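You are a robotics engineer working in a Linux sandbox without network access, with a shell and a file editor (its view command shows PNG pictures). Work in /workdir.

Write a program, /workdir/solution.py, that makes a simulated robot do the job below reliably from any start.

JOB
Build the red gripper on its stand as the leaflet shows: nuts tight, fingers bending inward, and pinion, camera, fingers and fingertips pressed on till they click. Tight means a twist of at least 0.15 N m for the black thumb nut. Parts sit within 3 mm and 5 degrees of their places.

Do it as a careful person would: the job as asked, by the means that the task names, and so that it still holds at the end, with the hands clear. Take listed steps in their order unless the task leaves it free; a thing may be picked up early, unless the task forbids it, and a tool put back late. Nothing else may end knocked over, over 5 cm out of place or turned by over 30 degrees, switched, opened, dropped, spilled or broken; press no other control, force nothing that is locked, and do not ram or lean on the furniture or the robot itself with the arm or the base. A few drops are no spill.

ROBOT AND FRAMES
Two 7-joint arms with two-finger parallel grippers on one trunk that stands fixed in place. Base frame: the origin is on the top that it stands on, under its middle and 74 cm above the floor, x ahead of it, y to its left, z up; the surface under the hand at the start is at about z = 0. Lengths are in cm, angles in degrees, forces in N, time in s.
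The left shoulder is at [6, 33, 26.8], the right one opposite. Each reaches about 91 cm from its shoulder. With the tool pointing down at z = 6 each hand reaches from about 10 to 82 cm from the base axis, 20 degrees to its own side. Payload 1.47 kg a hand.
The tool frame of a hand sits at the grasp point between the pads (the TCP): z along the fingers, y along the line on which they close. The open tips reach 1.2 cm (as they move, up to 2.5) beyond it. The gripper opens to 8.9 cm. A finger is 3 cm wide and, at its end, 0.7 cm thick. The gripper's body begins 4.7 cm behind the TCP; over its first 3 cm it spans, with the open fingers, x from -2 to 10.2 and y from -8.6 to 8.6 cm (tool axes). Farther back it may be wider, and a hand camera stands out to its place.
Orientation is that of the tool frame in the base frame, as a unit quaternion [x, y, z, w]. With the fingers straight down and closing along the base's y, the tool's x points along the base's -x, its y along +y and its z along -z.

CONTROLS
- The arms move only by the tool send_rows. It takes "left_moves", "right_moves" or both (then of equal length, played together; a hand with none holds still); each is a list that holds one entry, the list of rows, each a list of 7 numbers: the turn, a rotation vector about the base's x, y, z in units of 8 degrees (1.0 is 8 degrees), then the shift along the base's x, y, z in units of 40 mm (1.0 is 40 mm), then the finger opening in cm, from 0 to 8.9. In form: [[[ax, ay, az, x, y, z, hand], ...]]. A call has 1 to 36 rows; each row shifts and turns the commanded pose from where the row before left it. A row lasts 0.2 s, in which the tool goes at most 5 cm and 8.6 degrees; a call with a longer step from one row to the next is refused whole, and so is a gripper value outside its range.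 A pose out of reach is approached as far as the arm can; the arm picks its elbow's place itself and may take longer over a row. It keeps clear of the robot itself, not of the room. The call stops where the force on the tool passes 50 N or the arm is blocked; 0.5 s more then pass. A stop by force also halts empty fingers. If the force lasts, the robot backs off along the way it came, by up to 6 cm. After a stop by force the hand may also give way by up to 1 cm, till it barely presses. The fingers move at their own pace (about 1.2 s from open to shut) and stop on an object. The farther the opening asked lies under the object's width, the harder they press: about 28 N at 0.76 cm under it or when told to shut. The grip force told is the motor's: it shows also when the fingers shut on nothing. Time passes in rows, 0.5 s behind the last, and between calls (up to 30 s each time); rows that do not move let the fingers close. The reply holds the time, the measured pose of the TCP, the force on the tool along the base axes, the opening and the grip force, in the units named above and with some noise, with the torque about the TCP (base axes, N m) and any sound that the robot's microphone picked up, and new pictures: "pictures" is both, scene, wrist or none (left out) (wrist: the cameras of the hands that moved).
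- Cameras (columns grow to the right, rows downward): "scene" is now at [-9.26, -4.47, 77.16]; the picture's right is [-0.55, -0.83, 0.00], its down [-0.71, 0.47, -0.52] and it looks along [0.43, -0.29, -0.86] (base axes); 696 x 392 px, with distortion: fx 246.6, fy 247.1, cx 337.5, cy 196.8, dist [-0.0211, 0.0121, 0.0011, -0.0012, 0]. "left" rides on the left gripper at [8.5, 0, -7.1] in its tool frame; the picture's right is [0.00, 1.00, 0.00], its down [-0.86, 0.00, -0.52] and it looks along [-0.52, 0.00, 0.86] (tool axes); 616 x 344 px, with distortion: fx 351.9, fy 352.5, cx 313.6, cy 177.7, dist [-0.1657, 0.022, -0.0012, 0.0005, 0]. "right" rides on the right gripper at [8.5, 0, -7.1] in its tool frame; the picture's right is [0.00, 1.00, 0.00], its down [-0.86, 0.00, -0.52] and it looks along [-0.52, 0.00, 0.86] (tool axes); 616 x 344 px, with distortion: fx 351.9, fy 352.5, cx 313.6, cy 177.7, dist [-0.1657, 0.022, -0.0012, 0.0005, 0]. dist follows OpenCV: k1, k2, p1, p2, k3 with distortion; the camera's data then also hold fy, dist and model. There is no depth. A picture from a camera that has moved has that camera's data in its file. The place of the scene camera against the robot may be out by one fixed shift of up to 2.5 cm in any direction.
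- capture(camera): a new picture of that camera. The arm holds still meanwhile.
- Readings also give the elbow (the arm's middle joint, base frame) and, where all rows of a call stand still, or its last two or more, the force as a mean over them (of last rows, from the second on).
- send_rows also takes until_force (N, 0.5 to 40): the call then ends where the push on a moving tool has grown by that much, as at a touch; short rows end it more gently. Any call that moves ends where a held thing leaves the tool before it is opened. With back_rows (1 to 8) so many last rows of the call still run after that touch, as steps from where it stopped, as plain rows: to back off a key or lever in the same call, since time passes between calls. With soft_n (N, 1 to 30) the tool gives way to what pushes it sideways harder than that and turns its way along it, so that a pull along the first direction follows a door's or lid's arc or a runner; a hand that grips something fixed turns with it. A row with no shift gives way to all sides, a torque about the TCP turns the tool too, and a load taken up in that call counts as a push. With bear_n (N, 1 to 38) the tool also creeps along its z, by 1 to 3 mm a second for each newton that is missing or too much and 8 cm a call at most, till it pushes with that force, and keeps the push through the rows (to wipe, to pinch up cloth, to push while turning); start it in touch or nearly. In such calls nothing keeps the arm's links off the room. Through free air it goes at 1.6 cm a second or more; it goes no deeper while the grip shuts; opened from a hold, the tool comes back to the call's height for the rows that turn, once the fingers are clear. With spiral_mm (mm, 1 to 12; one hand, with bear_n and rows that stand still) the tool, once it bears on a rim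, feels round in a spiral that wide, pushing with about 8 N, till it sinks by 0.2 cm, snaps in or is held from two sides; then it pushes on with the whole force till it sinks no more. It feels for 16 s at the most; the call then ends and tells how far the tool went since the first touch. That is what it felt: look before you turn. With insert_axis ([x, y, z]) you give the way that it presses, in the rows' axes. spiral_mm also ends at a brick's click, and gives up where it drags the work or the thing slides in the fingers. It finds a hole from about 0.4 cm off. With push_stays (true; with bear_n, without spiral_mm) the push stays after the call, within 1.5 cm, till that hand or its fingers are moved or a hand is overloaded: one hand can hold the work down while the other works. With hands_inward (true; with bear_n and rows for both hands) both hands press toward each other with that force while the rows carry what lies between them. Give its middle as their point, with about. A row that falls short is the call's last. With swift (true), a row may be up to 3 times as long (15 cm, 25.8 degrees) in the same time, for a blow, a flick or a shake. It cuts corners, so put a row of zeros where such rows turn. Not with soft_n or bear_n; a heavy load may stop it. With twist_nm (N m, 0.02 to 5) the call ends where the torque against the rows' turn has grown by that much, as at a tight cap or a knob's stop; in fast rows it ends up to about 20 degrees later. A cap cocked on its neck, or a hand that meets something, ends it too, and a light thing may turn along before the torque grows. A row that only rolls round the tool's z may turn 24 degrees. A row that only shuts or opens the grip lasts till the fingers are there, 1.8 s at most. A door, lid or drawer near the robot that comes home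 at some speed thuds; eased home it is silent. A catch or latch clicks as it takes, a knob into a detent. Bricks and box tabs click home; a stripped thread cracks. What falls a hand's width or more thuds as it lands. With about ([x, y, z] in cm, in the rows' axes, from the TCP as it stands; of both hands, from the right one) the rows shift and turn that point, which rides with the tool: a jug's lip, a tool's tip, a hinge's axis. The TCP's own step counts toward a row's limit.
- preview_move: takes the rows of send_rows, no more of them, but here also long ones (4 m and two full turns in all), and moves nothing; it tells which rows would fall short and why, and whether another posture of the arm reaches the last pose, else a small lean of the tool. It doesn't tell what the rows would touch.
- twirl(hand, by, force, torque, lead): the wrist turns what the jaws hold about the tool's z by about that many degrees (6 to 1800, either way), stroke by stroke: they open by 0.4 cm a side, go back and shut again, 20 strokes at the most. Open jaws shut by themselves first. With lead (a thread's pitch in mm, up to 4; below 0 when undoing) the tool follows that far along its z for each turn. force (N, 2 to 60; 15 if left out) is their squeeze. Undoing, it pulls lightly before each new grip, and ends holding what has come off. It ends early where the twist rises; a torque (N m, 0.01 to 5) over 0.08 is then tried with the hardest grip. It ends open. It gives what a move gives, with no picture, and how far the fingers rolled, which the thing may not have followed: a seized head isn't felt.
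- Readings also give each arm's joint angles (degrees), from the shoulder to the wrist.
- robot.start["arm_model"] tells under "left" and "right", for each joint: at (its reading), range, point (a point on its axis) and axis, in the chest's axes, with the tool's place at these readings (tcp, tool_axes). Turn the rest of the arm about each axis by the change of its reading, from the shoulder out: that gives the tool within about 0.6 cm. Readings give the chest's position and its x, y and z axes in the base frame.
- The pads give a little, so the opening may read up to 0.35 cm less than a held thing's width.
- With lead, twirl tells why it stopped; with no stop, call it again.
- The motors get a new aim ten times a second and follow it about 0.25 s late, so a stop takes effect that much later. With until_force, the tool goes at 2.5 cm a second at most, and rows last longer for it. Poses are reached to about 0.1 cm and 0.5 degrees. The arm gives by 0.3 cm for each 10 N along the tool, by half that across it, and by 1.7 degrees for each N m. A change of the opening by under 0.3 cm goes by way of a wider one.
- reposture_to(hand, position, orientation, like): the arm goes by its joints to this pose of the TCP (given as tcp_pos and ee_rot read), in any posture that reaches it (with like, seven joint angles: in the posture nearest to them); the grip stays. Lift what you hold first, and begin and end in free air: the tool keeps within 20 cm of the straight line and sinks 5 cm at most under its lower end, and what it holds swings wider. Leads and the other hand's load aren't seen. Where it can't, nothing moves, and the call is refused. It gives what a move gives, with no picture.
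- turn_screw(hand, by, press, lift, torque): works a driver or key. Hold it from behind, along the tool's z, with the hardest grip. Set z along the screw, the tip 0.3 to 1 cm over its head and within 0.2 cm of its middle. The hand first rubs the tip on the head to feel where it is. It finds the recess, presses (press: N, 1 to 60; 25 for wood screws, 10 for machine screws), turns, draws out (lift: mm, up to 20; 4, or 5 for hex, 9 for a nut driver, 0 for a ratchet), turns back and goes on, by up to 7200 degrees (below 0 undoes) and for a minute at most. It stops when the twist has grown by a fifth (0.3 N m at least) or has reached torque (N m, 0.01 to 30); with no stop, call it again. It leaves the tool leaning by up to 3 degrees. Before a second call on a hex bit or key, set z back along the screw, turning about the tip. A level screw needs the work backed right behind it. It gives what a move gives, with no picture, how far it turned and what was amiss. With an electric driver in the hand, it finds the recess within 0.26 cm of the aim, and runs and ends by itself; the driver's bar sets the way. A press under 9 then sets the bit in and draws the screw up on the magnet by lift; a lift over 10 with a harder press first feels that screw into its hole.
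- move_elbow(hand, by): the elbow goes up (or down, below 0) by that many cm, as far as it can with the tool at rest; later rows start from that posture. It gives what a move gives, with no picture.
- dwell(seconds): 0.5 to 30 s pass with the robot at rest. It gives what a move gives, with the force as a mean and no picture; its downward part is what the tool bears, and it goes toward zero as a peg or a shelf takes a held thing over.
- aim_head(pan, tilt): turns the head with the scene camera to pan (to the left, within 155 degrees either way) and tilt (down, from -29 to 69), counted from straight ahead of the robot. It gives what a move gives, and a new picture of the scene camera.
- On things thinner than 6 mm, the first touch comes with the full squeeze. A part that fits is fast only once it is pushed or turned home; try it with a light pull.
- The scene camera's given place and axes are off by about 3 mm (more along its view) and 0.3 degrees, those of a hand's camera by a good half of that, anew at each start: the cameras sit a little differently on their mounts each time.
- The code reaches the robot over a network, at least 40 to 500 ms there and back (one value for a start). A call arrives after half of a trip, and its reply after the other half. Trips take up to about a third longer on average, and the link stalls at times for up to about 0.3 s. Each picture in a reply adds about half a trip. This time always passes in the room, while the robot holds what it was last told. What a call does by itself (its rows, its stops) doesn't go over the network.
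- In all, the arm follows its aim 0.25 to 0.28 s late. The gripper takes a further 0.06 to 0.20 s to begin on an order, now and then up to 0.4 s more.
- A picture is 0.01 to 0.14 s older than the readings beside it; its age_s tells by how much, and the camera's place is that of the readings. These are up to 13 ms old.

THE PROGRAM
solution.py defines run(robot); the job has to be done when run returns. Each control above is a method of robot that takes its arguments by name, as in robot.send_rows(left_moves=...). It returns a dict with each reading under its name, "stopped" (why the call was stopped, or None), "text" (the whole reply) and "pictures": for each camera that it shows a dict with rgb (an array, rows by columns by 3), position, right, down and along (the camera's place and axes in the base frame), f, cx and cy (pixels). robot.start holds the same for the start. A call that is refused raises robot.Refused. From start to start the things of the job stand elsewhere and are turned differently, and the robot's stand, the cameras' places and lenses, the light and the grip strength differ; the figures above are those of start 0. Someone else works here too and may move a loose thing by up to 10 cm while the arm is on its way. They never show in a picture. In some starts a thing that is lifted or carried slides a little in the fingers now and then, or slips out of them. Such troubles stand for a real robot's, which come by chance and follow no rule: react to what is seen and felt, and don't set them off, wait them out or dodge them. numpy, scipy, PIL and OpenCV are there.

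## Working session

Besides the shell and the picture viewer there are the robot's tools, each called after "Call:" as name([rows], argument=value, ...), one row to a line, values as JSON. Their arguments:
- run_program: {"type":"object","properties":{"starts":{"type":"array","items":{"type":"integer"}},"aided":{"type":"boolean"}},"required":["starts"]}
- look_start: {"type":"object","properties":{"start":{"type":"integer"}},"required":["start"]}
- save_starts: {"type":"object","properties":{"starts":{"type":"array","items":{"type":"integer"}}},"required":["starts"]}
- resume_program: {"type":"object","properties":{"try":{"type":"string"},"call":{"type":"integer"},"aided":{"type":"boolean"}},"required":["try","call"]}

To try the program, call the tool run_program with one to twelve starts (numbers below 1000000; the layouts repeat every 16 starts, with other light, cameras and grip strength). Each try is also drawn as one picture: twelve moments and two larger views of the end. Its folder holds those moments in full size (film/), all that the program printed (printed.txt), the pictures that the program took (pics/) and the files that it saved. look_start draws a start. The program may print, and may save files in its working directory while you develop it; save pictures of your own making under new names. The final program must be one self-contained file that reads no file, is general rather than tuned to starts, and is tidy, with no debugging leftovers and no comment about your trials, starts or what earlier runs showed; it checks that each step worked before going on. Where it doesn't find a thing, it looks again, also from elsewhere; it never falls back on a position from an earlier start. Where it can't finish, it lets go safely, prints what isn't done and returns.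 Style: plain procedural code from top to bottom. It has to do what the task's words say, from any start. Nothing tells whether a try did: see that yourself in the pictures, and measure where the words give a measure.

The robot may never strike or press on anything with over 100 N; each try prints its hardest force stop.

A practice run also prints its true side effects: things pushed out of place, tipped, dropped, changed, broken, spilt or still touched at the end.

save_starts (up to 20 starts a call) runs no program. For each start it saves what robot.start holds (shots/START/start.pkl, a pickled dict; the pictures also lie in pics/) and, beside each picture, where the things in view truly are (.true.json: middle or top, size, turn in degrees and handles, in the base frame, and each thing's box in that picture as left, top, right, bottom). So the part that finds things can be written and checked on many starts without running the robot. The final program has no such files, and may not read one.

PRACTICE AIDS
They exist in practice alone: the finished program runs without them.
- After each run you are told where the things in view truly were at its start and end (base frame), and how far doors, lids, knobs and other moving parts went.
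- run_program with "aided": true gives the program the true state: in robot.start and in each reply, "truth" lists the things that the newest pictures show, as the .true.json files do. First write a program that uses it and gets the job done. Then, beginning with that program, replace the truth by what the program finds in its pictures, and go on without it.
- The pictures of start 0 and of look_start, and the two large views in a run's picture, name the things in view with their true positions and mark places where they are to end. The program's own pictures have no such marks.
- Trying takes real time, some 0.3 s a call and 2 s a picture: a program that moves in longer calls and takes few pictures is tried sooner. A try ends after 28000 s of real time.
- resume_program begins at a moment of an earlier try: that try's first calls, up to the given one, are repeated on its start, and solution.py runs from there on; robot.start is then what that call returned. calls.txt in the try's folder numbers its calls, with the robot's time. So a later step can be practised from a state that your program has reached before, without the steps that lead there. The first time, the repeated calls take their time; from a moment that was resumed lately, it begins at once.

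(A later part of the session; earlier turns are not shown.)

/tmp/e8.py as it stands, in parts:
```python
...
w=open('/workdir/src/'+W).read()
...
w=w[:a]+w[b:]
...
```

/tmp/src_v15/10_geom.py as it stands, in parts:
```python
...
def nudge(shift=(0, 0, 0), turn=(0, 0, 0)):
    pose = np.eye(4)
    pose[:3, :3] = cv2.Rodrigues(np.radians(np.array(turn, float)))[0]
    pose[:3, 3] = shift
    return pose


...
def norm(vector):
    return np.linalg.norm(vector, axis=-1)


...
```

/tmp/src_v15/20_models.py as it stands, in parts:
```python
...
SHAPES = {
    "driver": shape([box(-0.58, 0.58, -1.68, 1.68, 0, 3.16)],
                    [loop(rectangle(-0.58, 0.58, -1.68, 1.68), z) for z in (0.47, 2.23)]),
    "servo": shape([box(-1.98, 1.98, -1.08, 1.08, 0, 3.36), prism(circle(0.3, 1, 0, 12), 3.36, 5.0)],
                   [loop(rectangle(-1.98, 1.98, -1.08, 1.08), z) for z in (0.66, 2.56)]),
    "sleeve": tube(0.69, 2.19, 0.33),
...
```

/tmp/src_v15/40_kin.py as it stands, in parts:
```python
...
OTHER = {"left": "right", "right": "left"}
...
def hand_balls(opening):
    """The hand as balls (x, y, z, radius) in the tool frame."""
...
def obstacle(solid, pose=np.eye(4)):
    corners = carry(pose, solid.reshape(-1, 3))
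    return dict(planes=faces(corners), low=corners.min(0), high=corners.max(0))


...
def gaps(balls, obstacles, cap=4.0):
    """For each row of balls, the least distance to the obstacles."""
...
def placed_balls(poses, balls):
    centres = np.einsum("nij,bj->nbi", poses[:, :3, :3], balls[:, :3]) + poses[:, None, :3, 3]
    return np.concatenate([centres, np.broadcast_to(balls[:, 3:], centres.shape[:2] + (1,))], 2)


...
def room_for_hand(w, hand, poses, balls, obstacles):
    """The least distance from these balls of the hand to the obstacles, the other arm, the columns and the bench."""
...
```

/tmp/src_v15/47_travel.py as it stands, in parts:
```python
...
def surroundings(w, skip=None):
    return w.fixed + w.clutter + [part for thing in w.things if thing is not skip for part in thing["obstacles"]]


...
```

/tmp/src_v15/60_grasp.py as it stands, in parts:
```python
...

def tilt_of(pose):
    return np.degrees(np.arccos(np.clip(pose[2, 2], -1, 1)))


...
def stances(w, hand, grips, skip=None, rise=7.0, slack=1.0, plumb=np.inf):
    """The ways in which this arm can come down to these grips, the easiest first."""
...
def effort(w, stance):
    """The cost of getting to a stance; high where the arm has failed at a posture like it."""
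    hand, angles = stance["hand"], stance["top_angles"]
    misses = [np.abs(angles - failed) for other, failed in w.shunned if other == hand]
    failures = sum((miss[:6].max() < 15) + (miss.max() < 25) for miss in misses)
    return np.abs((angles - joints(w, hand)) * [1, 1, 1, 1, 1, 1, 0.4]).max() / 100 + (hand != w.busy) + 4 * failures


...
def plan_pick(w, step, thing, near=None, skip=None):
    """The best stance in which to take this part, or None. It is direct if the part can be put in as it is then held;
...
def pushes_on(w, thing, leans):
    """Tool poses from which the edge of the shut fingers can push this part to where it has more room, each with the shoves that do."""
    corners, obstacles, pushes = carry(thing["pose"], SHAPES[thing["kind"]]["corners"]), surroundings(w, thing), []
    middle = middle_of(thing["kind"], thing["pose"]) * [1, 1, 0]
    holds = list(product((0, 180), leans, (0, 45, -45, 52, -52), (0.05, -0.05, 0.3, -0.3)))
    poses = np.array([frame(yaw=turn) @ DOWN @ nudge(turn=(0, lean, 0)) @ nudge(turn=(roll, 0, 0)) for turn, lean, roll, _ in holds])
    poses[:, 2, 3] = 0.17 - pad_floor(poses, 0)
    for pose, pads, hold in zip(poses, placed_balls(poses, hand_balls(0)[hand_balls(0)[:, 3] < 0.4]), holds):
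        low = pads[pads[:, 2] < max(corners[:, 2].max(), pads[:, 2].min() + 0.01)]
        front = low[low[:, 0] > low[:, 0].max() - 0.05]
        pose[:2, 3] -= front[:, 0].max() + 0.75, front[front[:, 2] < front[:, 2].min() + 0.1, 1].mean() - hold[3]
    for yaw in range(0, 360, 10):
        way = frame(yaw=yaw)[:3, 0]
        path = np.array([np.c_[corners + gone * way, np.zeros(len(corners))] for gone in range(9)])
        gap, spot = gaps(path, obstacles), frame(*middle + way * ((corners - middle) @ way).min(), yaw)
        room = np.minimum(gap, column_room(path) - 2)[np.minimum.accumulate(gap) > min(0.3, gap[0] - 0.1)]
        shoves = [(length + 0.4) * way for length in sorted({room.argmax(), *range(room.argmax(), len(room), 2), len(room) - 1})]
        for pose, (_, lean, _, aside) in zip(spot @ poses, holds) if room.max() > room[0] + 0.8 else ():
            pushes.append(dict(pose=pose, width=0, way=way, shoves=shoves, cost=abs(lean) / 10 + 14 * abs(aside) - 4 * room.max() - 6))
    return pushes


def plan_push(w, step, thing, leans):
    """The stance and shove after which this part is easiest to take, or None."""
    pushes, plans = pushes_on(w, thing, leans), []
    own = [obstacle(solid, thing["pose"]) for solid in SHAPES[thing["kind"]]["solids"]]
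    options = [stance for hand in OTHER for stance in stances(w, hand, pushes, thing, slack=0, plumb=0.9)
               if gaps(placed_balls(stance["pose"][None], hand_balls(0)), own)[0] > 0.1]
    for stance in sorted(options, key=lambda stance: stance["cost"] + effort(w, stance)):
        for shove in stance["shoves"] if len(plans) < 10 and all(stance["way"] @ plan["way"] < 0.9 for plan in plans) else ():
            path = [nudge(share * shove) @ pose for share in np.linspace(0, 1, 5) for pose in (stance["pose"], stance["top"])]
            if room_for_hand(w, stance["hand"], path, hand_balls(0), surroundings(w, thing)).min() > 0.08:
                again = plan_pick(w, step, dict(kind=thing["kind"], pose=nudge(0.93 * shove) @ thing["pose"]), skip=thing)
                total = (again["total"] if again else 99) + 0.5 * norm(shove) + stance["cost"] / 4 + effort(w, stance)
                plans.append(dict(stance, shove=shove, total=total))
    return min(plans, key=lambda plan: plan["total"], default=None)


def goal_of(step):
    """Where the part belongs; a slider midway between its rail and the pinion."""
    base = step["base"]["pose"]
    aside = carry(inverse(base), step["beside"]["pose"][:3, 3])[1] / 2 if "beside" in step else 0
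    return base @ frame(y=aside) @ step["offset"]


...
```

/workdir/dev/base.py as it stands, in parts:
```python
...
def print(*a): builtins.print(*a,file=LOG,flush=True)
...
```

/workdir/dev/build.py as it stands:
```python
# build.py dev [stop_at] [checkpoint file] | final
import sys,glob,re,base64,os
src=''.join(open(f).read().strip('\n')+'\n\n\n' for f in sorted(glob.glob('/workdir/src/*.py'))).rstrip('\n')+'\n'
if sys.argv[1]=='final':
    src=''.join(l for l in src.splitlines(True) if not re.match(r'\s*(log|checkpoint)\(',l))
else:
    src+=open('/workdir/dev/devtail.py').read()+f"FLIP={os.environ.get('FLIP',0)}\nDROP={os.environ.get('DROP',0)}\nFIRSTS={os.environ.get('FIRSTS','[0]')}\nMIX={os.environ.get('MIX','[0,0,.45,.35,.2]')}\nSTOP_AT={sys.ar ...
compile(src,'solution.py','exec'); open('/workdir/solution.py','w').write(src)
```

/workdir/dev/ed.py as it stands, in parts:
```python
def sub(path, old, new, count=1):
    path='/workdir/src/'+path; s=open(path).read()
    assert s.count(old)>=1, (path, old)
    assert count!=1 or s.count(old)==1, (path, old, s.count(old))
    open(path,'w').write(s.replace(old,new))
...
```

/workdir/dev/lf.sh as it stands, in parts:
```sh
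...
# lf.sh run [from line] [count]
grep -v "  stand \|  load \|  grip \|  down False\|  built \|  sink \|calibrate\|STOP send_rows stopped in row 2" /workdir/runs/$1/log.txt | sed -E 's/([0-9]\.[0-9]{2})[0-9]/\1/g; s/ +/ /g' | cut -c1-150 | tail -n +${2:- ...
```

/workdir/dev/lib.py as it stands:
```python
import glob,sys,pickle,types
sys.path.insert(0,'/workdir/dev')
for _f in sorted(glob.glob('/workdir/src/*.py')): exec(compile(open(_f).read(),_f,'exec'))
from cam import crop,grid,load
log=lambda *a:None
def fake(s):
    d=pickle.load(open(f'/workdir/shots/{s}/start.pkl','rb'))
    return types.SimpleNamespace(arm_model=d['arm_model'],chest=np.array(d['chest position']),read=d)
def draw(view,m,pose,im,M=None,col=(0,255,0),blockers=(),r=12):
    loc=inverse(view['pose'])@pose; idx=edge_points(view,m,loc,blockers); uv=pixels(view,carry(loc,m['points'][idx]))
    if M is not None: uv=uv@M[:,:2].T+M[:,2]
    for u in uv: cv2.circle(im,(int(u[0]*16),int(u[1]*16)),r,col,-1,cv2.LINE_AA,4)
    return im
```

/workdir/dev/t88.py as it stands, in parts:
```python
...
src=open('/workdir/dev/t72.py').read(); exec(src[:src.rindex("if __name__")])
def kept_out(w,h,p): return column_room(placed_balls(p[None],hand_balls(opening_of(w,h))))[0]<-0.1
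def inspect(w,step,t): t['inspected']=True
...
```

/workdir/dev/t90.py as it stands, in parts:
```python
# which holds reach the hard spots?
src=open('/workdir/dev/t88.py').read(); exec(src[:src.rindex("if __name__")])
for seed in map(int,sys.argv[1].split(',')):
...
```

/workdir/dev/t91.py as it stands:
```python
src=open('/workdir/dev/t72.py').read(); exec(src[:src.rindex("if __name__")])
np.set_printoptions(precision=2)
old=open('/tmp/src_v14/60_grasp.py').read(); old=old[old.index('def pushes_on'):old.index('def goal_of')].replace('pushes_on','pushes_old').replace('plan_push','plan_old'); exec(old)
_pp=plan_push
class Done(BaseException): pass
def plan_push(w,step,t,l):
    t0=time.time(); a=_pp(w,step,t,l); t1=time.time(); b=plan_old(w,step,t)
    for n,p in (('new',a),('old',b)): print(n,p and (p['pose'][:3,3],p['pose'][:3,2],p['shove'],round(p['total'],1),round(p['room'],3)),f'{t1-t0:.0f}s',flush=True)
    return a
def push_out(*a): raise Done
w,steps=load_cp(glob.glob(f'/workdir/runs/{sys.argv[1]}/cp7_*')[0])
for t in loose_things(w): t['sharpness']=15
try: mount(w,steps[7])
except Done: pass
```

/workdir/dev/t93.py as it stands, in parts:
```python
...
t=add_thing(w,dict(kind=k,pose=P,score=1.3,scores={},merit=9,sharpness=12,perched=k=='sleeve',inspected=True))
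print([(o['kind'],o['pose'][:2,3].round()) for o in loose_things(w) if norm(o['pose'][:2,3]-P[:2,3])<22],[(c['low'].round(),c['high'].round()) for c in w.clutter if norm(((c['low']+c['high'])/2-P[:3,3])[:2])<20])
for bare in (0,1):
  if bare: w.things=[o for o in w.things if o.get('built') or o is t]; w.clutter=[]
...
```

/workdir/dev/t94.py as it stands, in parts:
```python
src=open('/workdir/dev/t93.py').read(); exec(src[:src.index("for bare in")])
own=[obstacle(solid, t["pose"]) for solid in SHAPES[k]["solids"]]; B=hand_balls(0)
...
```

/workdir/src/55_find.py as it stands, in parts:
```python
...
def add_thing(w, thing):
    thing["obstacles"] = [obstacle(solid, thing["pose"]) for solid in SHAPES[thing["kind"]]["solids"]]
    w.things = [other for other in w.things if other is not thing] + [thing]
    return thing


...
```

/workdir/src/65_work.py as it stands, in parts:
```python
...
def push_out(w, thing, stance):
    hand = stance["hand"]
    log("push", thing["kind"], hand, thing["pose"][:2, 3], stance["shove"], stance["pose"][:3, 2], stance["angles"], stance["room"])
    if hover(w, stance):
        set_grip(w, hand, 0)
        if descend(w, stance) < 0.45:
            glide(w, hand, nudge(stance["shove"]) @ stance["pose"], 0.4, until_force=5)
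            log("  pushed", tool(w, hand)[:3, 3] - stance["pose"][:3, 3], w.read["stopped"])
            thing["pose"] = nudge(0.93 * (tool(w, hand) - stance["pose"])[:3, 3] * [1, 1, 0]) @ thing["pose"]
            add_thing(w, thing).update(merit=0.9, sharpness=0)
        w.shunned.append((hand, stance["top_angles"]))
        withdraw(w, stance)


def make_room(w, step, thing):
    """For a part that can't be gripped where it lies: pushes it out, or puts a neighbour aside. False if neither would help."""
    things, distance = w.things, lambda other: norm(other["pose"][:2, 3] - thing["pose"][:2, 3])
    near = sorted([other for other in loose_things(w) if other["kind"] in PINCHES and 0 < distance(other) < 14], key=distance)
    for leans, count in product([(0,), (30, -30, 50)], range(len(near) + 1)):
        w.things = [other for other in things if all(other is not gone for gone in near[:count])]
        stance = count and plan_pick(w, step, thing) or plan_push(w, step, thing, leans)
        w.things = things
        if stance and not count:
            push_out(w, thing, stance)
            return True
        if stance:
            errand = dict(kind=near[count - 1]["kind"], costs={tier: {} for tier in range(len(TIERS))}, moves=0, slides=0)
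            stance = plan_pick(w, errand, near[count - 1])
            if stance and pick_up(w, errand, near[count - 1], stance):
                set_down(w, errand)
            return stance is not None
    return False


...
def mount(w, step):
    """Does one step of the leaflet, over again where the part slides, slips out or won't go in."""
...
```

```bash
cd /workdir; python3 - <<'EOF'
exec(open('/workdir/dev/ed.py').read())
G='60_grasp.py'
sub(G,'''        shoves = [(length + 0.4) * way for length in sorted({room.argmax(), *range(room.argmax(), len(room), 2), len(room) - 1})]
''','''        lengths = sorted({room.argmax(), *range(room.argmax(), len(room), 2), len(room) - 1, *(2, 3, 5) * (len(leans) > 1)})
        shoves = [((length + 0.4) * way, room[length]) for length in lengths if length < len(room) and room[length] > room[0] + 0.15]
''')
s=open('/workdir/src/'+G).read()
a=s.index("def plan_push"); b=s.index("def goal_of")
s=s[:a]+'''def plan_push(w, step, thing, leans, margin):
    """The stance and shove after which this part is easiest to take, or None. The hand keeps this margin along the shove."""
    pushes, plans = pushes_on(w, thing, leans), []
    own = [obstacle(solid, thing["pose"]) for solid in SHAPES[thing["kind"]]["solids"]]
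    options = [stance for hand in OTHER for stance in stances(w, hand, pushes, thing, slack=0, plumb=0.9)
               if effort(w, stance) < 15 and gaps(placed_balls(stance["pose"][None], hand_balls(0)), own)[0] > 0.1]
    for stance in sorted(options, key=lambda stance: stance["cost"] + effort(w, stance)):
        ahead = [plan["shove"] @ stance["way"] / norm(plan["shove"]) > 0.9 for plan in plans if plan["total"] < 90]
        for shove, room in stance["shoves"][::-1] if len(plans) < 12 and not any(ahead) else ():
            path = [nudge(share * shove) @ pose for share in np.linspace(0, 1, 9) for pose in (stance["pose"], stance["top"])]
            if room_for_hand(w, stance["hand"], path, hand_balls(0), surroundings(w, thing)).min() > margin:
                again = plan_pick(w, step, dict(kind=thing["kind"], pose=nudge(0.93 * shove) @ thing["pose"]), skip=thing)
                total = (again["total"] if again else 130 - 8 * room) + 0.5 * norm(shove) + stance["cost"] / 4 + effort(w, stance)
                plans.append(dict(stance, shove=shove, total=total))
                if not again:
                    break
    return min(plans, key=lambda plan: plan["total"], default=None)


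'''+s[b:]
open('/workdir/src/'+G,'w').write(s)
sub(G,'''

def tilt_of(pose):''','''# The pushes that are tried likewise: leans, and the margin. The robot itself stops a hand that comes too near its body.
PUSH_TIERS = [((0,), 0.08), ((0, 30, -30, 50), -0.2)]


def tilt_of(pose):''')
sub(W,'for leans, count in product([(0,), (30, -30, 50)], range(len(near) + 1)):','for tier, count in product(PUSH_TIERS, range(len(near) + 1)):')
sub(W,'or plan_push(w, step, thing, leans)','or plan_push(w, step, thing, *tier)')
sub(W,'''            add_thing(w, thing).update(merit=0.9, sharpness=0)
        w.shunned''','''            add_thing(w, thing).update(merit=0.9, sharpness=0)
        else:
            w.shunned.append((hand, stance["top_angles"]))
        w.shunned''')
EOF
python3 dev/build.py dev; cat > dev/t95.py <<'EOF'
s88=open('/workdir/dev/t88.py').read(); s93=open('/workdir/dev/t93.py').read(); exec(s93[:s93.index("for bare in")].replace("print([(o","0 and ([(o")); exec(s88[s88.index("def kept_out"):s88.index("STEPS=")])
w.dropped={k}; w.wanted=[k]; t0=time.time(); print(sys.argv[1],mount(w,step),OUT,round(time.time()-t0))
EOF
( (timeout 100 python3 dev/t95.py 255; timeout 100 python3 dev/t95.py 233; timeout 100 python3 dev/t95.py 251)  > /tmp/a1.txt 2>&1 & timeout 200 python3 dev/t88.py 37,85,105,109,36 0 > /tmp/a2.txt 2>&1; wait); cat /tmp/a1.txt /tmp/a2.txt | cut -c1-250
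```

```text
255 True ['push:sleeve8.4', 'set down:sleeve', 'refound'] 26
233 True ['push:pinion5.4'] 23
251 True ['set down:pinion'] 14
ok   37 236 column sleeve [14.2 32.8] tilt 90 gap 0.9 24s push8.4 set down
FAIL 85 220 column nut [11.2 27.5] tilt 180 gap 0.02 73s push5.4 BODY no pick no pick LOOKFOR
FAIL 105 234 column sleeve [11.9 28.9] tilt 90 gap 0.02 28s no pick no pick LOOKFOR
FAIL 109 230 column nut [ 13.  -35.7] tilt 90 gap 0.02 21s no pick no pick LOOKFOR
ok   36 223 mast pinion [5.8 0.9] tilt 0 gap 0.02 23s push5.4
```

```bash
cd /workdir; sed -i 's/def plan_push(w,step,t,l):/def plan_push(w,step,t,*l):/; s/a=_pp(w,step,t,l)/a=_pp(w,step,t,*l)/' dev/t91.py; A="031_start219 038_start235"; for r in $A; do timeout 90 python3 dev/t91.py $r > /tmp/r_$r.txt 2>&1 & done; for s in 245 246 247 248 249 250 252 254; do echo "== $s"; grep -a "LOST\|SLID\|no pick\|no way\|seen ()\|pressed\|again\|fastened False\|inspected\|set down\|push \|peer" runs/039_start$s/log.txt | sed -E 's/([0-9]\.[0-9])[0-9]+/\1/g; s/ +/ /g' | cut -c1-70 | awk '{printf "%s | ", $0} END {print ""}' | cut -c1-1100; done; wait; for r in $A; do grep -v None /tmp/r_$r.txt; done
```

```text
== 245
305 #145 STOP send_rows stopped in row 2 (left hand): it sank and bear | 305 #145 spiral [ 0.0 0.0 -0.0] (left joints allow a turn about the to | 370 #169 STOP send_rows stopped in row 2 (left hand): it sank and bear | 370 #169 spiral [-0.0 -0.0 -0.0] (left joints allow a turn about the t | 1240 #407 set down nut [28. -2. 0.] 0.0 0.0 [ 41 13 0 138 40 47 -141]  | 1570 #519 set down fingertip [46. 28. 0.] 0.0 0.0 [ 23 20 0 130 -41 54 | 1631 #552 no way right [ 65 14 0 99 0 66 110] [115 -31 0 169 0 42 -95] | 
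== 246
179 #81 set down servo [ 50. -56. 0.] 0.0 0.0 [-38 33 0 102 26 66 37]  | 272 #130 STOP send_rows stopped in row 2 (right hand): it sank and bea | 272 #130 spiral [ 0.0 -0.1 0.0 ] (right joints allow a turn about the  | 320 #154 STOP send_rows stopped in row 2 (right hand): it sank and bea | 320 #154 spiral [-0.0 0.1 0.0] (right joints allow a turn about the to | 367 #177 STOP send_rows stopped in row 2 (right hand): it sank and bea | 367 #177 spiral [-0.1 -0.0 -0.1] (right joints allow a turn about the  | 427 #201 STOP send_rows stopped in row 2 (right hand): it sank and bea | 427 #201 spiral [-0.0 0.1 0.0] (right joints allow a turn about the to | 627 #303 STOP send_rows stopped in row 2 (right hand): it sank and bea | 627 #303 spiral [0.0 0.1 0.1] (right joints allow a turn about the too | 706 #347 REFUSED reposture_to it found no way there; nothing moved | 706 #347 REFUSED reposture_to it found no way there; nothing moved | 723 #355 STOP send_rows stopped in row 2 (right hand): it sank and bea | 723 #355 spiral [ 0.0 -0.0 0.4] (right joints allow a turn about the t | 1107 #403 see
== 247
46 #24 no way right [ 43 -44 2 138 -16 88 96] [138 -24 0 125 18 80 -95 | 46 #24 no way right [ 43 -44 2 138 -16 88 96] [159 -5 0 108 -18 78 93] | 46 #24 no way right [ 43 -44 2 138 -16 88 96] [150 -38 0 139 0 61 0] 0 | 46 #24 no way right [ 43 -44 2 138 -16 88 96] [144 -5 0 108 -18 78 93] | 46 #24 no way right [ 43 -44 2 138 -16 88 96] [162 -24 0 125 -18 80 95 | 46 #24 no way right [ 43 -44 2 138 -16 88 96] [147 -24 0 125 -18 80 95 | 46 #24 no way right [ 43 -44 2 138 -16 88 96] [141 -5 0 108 18 78 -93] | 46 #24 no way right [ 43 -44 2 138 -16 88 96] [157 15 0 84 -18 81 90]  | 46 #24 no way right [ 43 -44 2 138 -16 88 96] [142 15 0 84 -18 81 90]  | 46 #24 no way right [ 43 -44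 2 138 -16 88 96] [150 -18 0 124 0 56 0] 0 | 205 #79 set down servo [30. 46. 0.] 0.0 0.0 [-25 -5 0 156 -9 43 -18] - | 237 #96 SLID False [-0.1 -0. -0.3 0. -1.0 0. ] 0.5 | 365 #159 STOP send_rows stopped in row 2 (left hand): it sank and bear | 365 #159 spiral [ 0.0 0.1 -0.0] (left joints allow a turn about the to | 426 #185 STOP send_rows stopped in row 2 (left hand): it sank and bear | 426 #185 spiral [-0.1 -0.
== 248
316 #139 STOP send_rows stopped in row 2 (right hand): it sank and bea | 316 #139 spiral [-0.0 0.0 -0.1] (right joints allow a turn about the t | 370 #163 STOP send_rows stopped in row 2 (left hand): it sank and bear | 370 #163 spiral [-0.0 0.0 -0.0] (left joints allow a turn about the to | 429 #188 STOP send_rows stopped in row 2 (left hand): it sank and bear | 429 #188 spiral [ 0.1 -0.0 -0.0 ] (left joints allow a turn about the  | 636 #285 seen () | 656 #291 no way right [ 19 -21 1 79 0 122 0] [133 -16 0 149 -20 48 -81 | 656 #291 no way right [ 19 -21 1 79 0 122 0] [133 -16 0 149 -20 48 -81 | 668 #292 no way right [ 19 -21 1 79 0 122 0] [142 -7 0 150 -43 48 -55] | 668 #292 push slider right [-12.9 -2.1] [-5.6 4.7 0. ] [ 0.5 0.6 -0.6] | 688 #293 no way right [ 19 -21 1 79 0 122 0] [156 4 0 153 -59 62 64] 0 | 694 #294 no way right [ 19 -21 1 79 0 122 0] [133 -16 0 149 -20 48 -81 | 699 #295 no way right [ 19 -21 1 79 0 122 0] [142 -7 0 150 -43 48 -55] | 704 #296 no way right [ 19 -21 1 79 0 122 0] [133 -16 0 149 -20 48 -81 | 704 #296 push slider right [-12.9 -2.1] [-4.2 7.2 0. ] [ 0.
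== 249
205 #81 set down servo [ 14. -12. 0.] 0.0 0.0 [ 50 -8 0 161 29 51 26]  | 371 #158 STOP send_rows stopped in row 2 (right hand): it sank and bea | 371 #158 spiral [-0.0 0.0 -0.0] (right joints allow a turn about the t | 509 #208 STOP send_rows stopped in row 2 (right hand): it sank and bea | 509 #208 spiral [-0.0 -0.0 0.0] (right joints allow a turn about the t | 602 #251 set down pinion [ 38. -18. 0.] 0.0 0.0 [ 43 10 0 145 -52 47 - | 728 #304 STOP send_rows stopped in row 2 (right hand): it sank and bea | 728 #304 spiral [ 0.0 -0.0 0.0] (right joints allow a turn about the t | 879 #376 set down nut [ 38. -18. 0.] 0.0 0.0 [ 10 9 0 144 40 46 -143]  | 1118 #422 STOP send_rows stopped in row 2 (right hand): it sank and be | 1118 #422 spiral [-0.0 0.0 0.5] (right joints allow a turn about the t | 1492 #465 seen () | 1497 #468 peer nut [ 16.5 -73.2 0. ] True | 1518 #475 set down nut [ 38. -18. 0.] 0.0 0.0 [ 2 22 0 131 42 65 -156] | 1570 #496 STOP send_rows stopped in row 2 (right hand): it sank and be | 1570 #496 spiral [-0.0 0.0 0.4] (right joints allow a turn about the t | 1778 #523 STOP
== 250
50 #28 no way right [ 33 -44 -1 138 -18 88 98] [138 -24 0 125 18 80 -9 | 50 #28 no way right [ 33 -44 -1 138 -18 88 98] [159 -5 0 108 -18 78 93 | 50 #28 no way right [ 33 -44 -1 138 -18 88 98] [147 -24 0 125 -18 80 9 | 50 #28 no way right [ 33 -44 -1 138 -18 88 98] [157 15 0 84 -18 81 90] | 152 #59 STOP send_rows stopped in row 2 (left hand): it sank and bears | 152 #59 spiral [-0.1 -0.0 -0.0] (left joints allow a turn about the to | 195 #85 REFUSED reposture_to it found no way there; nothing moved | 195 #85 REFUSED reposture_to it found no way there; nothing moved | 212 #93 STOP send_rows stopped in row 2 (left hand): it sank and bears | 212 #93 spiral [-0.0 -0.1 0.0] (left joints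 allow a turn about the too | 282 #129 STOP send_rows stopped in row 2 (left hand): it sank and bear | 282 #129 spiral [-0.0 -0.0 0.0] (left joints allow a turn about the to | 382 #176 STOP send_rows stopped in row 2 (left hand): it sank and bear | 382 #176 spiral [ 0.0 -0.0 0.0] (left joints allow a turn about the to | 429 #199 STOP send_rows stopped in row 2 (left hand): it sank and bear | 429 #199 spiral
== 252
211 #96 STOP send_rows stopped in row 2 (left hand): it sank and bears | 211 #96 spiral [0.0 0.2 0.0] (left joints allow a turn about the tool' | 306 #149 STOP send_rows stopped in row 2 (left hand): it sank and bear | 306 #149 spiral [-0.0 0.0 0.0] (left joints allow a turn about the too | 355 #174 STOP send_rows stopped in row 2 (left hand): it sank and bear | 355 #174 spiral [ 0.0 -0.1 0.0] (left joints allow a turn about the to | 401 #195 REFUSED reposture_to it found no way there; nothing moved | 417 #203 STOP send_rows stopped in row 2 (left hand): it sank and bear | 417 #203 spiral [0.0 0.1 0.0] (left joints allow a turn about the tool | 591 #293 set down slider [ 53.7 -25.3 0. ] 0.0 0.0 [ -2 23 0 123 45 45 | 921 #383 set down nut [30. -8. 0.] 0.0 0.0 [ 41 5 0 146 20 39 39] -4.1 | 964 #401 STOP send_rows stopped in row 2 (right hand): it sank and bea | 964 #401 spiral [-0.0 -0.0 0.4] (right joints allow a turn about the t | 1153 #422 set down nut [30. -8. 0.] 0.0 0.0 [ 44 9 0 141 5 45 10] -4.2 | 1588 #492 set down camera [30. -8. 0.] 0.0 0.0 [ 48 29 0 114 32 57 41] | 1627 #513
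== 254
508 #218 STOP send_rows stopped in row 2 (left hand): it sank and bear | 508 #218 spiral [-0.0 -0.0 -0.0] (left joints allow a turn about the t | 543 #236 set down deck [50. 36. 0.] 0.0 0.0 [ -12 15 0 138 61 33 -127] | 583 #253 SLID False [ 0.0 -0. -0.3 -0. 0.0 -0. ] 0.6 | 736 #326 no way left [ 4 -27 -38 158 157 -46 -79] [ 66 -24 0 151 0 53  | 736 #326 set down slider [31.6 20.3 0. ] 0.0 0.0 [ 26 -12 0 166 0 26 - | 736 #326 no way left [ 4 -27 -38 158 157 -46 -79] [ 26 -26 0 162 0 44  | 736 #326 set down slider [51.6 37.6 0. ] 0.0 0.0 [ -6 16 0 131 0 33 54 | 761 #328 REFUSED reposture_to it found no way there; nothing moved | 848 #373 SLID False [ 0.0 0. -0.4 0. 0.0 -0. ] 0.7 | 1530 #481 set down nut [ 28. -12. 0.] 0.0 0.0 [ 28 5 0 149 34 49 30] - | 1854 #573 set down finger [ 34. -28.2 0. ] 0.0 0.0 [ 26 1 0 155 -39 46 | 1976 #638 set down fingertip [ 28. -12. 0.] 0.0 0.0 [ 53 28 0 117 42 4 | 
new (array([ 7.65, 24.21,  2.23]), array([-0.14,  0.78, -0.62]), array([5.32, 0.94, 0.  ]), np.float64(34.1), np.float64(0.104)) 9s
new (array([ 7.65, 24.21,  2.23]), array([-0.14,  0.78, -0.62]), array([5.32, 0.94, 0.  ]), np.float64(33.9), np.float64(0.104)) 10s
new (array([ 7.6 , 24.25,  2.39]), array([-0.12,  0.7 , -0.71]), array([7.29, 1.28, 0.  ]), np.float64(29.7), np.float64(0.137)) 2s
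old (array([ 7.61, 24.23,  2.39]), array([-0.12,  0.7 , -0.71]), array([7.29, 1.28, 0.  ]), np.float64(29.6), np.float64(0.151)) 2s
new (array([ 7.6 , 24.25,  2.39]), array([-0.12,  0.7 , -0.71]), array([7.29, 1.28, 0.  ]), np.float64(30.8), np.float64(0.137)) 2s
old (array([ 7.61, 24.23,  2.39]), array([-0.12,  0.7 , -0.71]), array([7.29, 1.28, 0.  ]), np.float64(30.7), np.float64(0.151)) 2s
new (array([ 7.6 , 24.25,  2.39]), array([-0.12,  0.7 , -0.71]), array([7.29, 1.28, 0.  ]), np.float64(29.9), np.float64(0.137)) 2s
old (array([ 7.61, 24.23,  2.39]), array([-0.12,  0.7 , -0.71]), array([7.29, 1.28, 0.  ]), np.float64(29.8), np.float64(0.151)) 2s
```

```bash
cd /workdir; F='LOST\|SLID\|no pick\|  no way\|seen ()\|  pressed\|  again\|fastened False\|inspected\|push\|peer'; for s in 246 247 249 250 252; do echo "== $s"; grep -a "$F" runs/039_start$s/log.txt | grep -av "STOP\|spiral\|^[45][0-9] " | sed -E 's/([0-9]\.[0-9])[0-9]+/\1/g; s/ +/ /g' | cut -c1-60 | awk '{printf "%s | ", $0} END {print ""}' | cut -c1-700; done; awk '$1>=600 && $1<=900' runs/039_start248/log.txt | grep -av "  stand\|  load\|built\|STOP\|spiral\|grip\|sink" | sed -E 's/([0-9]\.[0-9])[0-9]+/\1/g; s/ +/ /g' | cut -c1-130 | head -48; cat src/47_travel.py | sed -n '/^def travel/,/^def park/p'
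```

```text
== 246
1107 #403 seen () | 1285 #425 peer nut [ 22.8 -57.2 0. ] True | 1650 #545 push fingertip right [ 10.1 -40.4] [-6.4 -5.3 0. ] | 1682 #557 pushed [-6.5 -5.4 -0.0] None | 
== 247
237 #96 SLID False [-0.1 -0. -0.3 0. -1.0 0. ] 0.5 | 538 #239 seen () | 542 #241 peer deck [51.9 21.4 0. ] True | 554 #246 peer deck [51.9 21.4 0. ] True | 
== 249
1492 #465 seen () | 1497 #468 peer nut [ 16.5 -73.2 0. ] True | 
== 250

== 252

614 #274 fastened True True
614 #274 === STEP 9 slider cpu 102.4
614 #274 fetch slider left [-10.8 4.1] 0.0 1.1 (1 0 -15 0.4 0) [126 -2 0 157 -34 28 -66] False 29.0 0.7
636 #285 seen ()
636 #285 fetch slider right [-12.9 -2.1] 0.0 1.1 (0 0 -15 0 0) [126 2 0 152 -34 26 -72] True 24.7 0.3
656 #291 no way right [ 19 -21 1 79 0 122 0] [133 -16 0 149 -20 48 -81] 0
656 #291 fetch slider right [-12.9 -2.1] 0.0 1.1 (0 0 -15 0 0) [126 2 0 152 -34 26 -72] True 27.7 0.3
656 #291 no way right [ 19 -21 1 79 0 122 0] [133 -16 0 149 -20 48 -81] 0
656 #291 fetch slider right [-12.9 -2.1] 0.0 1.1 (0 0 -30 0 0) [134 4 0 150 -56 37 -46] False 28.7 0.9
668 #292 no way right [ 19 -21 1 79 0 122 0] [142 -7 0 150 -43 48 -55] 0
668 #292 push slider right [-12.9 -2.1] [-5.6 4.7 0. ] [ 0.5 0.6 -0.6] [146 13 0 152 -73 55 72] 0.3
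688 #293 no way right [ 19 -21 1 79 0 122 0] [156 4 0 153 -59 62 64] 0
688 #293 fetch slider right [-12.9 -2.1] 0.0 1.1 (0 0 -15 0 0) [126 2 0 152 -34 26 -72] True 31.7 0.3
694 #294 no way right [ 19 -21 1 79 0 122 0] [133 -16 0 149 -20 48 -81] 0
694 #294 fetch slider right [-12.9 -2.1] 0.0 1.1 (0 0 -30 0 0) [134 4 0 150 -56 37 -46] False 32.7 0.9
699 #295 no way right [ 19 -21 1 79 0 122 0] [142 -7 0 150 -43 48 -55] 0
699 #295 fetch slider right [-12.9 -2.1] 0.0 1.1 (0 0 -15 0 0) [126 2 0 152 -34 26 -72] True 35.7 0.3
704 #296 no way right [ 19 -21 1 79 0 122 0] [133 -16 0 149 -20 48 -81] 0
704 #296 push slider right [-12.9 -2.1] [-4.2 7.2 0. ] [ 0.6 0.3 -0.6] [ 147 19 0 142 -52 62 -109] 0.3
729 #297 no way right [ 19 -21 1 79 0 122 0] [ 155 14 0 138 -43 71 -114] 0
729 #297 fetch slider left [-12.9 -2.1] 0.0 1.1 (1 0 -36 0.4 0) [134 12 0 140 -56 45 -40] False 36.3 0.5
735 #299 no way left [-95 -3 -4 99 0 84 0] [141 4 0 139 -46 54 -47] 0
735 #299 fetch slider right [-12.9 -2.1] 0.0 1.1 (0 0 -30 0 0) [134 4 0 150 -56 37 -46] False 37.7 0.9
747 #301 no way right [ 19 -21 1 79 0 122 0] [142 -7 0 150 -43 48 -55] 0
747 #301 fetch slider left [-12.9 -2.1] 0.0 1.1 (0 0 -30 0 0) [162 36 -45 112 18 72 -26] False 39.4 0.9
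754 #303 no way left [-96 -3 -4 99 0 84 0] [160 34 -45 103 15 82 -23] 0
754 #303 push slider right [-12.9 -2.1] [-5.6 4.7 0. ] [ 0.5 0.6 -0.6] [146 13 0 152 -73 55 72] 0.3
782 #305 no way right [ 19 -21 1 79 0 122 0] [156 4 0 153 -59 62 64] 0
782 #305 fetch slider right [-12.9 -2.1] 0.0 1.1 (0 0 -15 0 0) [126 2 0 152 -34 26 -72] True 39.7 0.3
789 #306 no way right [ 19 -21 1 79 0 122 0] [133 -16 0 149 -20 48 -81] 0
789 #306 fetch slider left [-12.9 -2.1] 0.0 1.1 (1 180 58 0 0) [146 24 0 133 -64 66 156] False 40.2 1.3
808 #313 seen (([-12.8 -2.2] 1.1 0.7))
814 #314 down False [ 0.1 -0.0 -0.0]
818 #317 set down slider [48.2 27.3 0. ] 0.0 0.0 [ 32 35 0 113 -47 78 153] -3.4 -17.0
842 #323 down True [ 0.0 -0.0 0.0]
846 #325 fetch slider left [48.2 27.3] 0.0 1.3 (0 0 0 0 0) [ 8 12 0 138 0 30 8] True 5.6 3.5
852 #328 seen (([48.2 27.2] 1.2 0.7))
858 #329 down False [-0.0 -0.0 -0.0]
862 #332 bring [26.8 13.6 15.8] [ 43 -25 0 164 0 41 -90] 2.7 0.4
892 #347 fastened True True
892 #347 === STEP 10 cover cpu 249.3
892 #347 fetch cover left [18.5 -5.5 ] 0.0 1.3 (0 0 0 0 0) [ 72 11 0 143 0 26 -77] True 8.7 4.0
def travel(w, hand, pose, angles):
    """Takes the tool through free air to this pose, with the arm at these angles; tries other ways where one is refused."""
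    verdicts, w.read["stopped"] = {}, None
    for attempt in range(6):
        way = find_way(w, hand, angles, verdicts)
        if way is None or attempt == 3:
            log("  no way", hand, joints(w, hand), angles, attempt)
            cramped = room_at(w, hand, joints(w, hand)[None], load_balls(w, hand), surroundings(w))[0] < 1.8
            if not ((cramped or way) and attempt < 4 and step_out(w, hand)):
                break
            continue
        for start, end in zip([joints(w, hand)] + way, way):
            if not follow_leg(w, hand, start, end, pose if end is way[-1] else None, 8 if w.held else 14):
                verdicts[leg_name(start, end)] = verdicts[leg_name(joints(w, hand), end)] = 0.0
                break
        else:
            return True
        if w.read["stopped"]:
            return False
    w.shunned.append((hand, angles))
    return False


def park(w, hand):
```

```bash
cd /workdir; cp -r src /tmp/src_v16; python3 dev/build.py final && python3 dev/lint.py | tail -4; python3 dev/build.py dev; (timeout 60 python3 dev/t72.py 039_start246:18:19 2>&1 | tail -3 | cut -c1-200)
```

```text
keys never read []
long lines [(505, 142), (769, 142)]
2701 lines
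039_start246 15 calls 5s 
   18 fingertip 8 calls: no pick:fingertip
   19 fingertip 7 calls: no pick:fingertip
```

```bash
cd /workdir; sed -e 's/cp7_/cp19_/; s/steps\[7\]/steps[19]/' dev/t91.py > dev/t96.py; sed -i "s/^try: mount/w.things=[t for t in w.things if t.get('built') or t['kind']!='fingertip' or norm(t['pose'][:2,3]-[10.1,-40.4])<2]\nfor t in loose_things(w): t['score']=1.2\ntry: mount/" dev/t96.py; for r in 039_start246 036_start230; do timeout 60 python3 dev/t96.py $r > /tmp/r_$r.txt 2>&1 & done; wait; cat /tmp/r_039_start246.txt /tmp/r_036_start230.txt
```

```text
new (array([ 13.65, -39.57,   2.23]), array([-0.51,  0.6 , -0.62]), array([-6.43, -5.4 ,  0.  ]), np.float64(18.8), np.float64(0.246)) 3s
old (array([ 13.63, -39.54,   2.23]), array([-0.51,  0.6 , -0.62]), array([-6.43, -5.4 ,  0.  ]), np.float64(18.9), np.float64(0.214)) 3s
```

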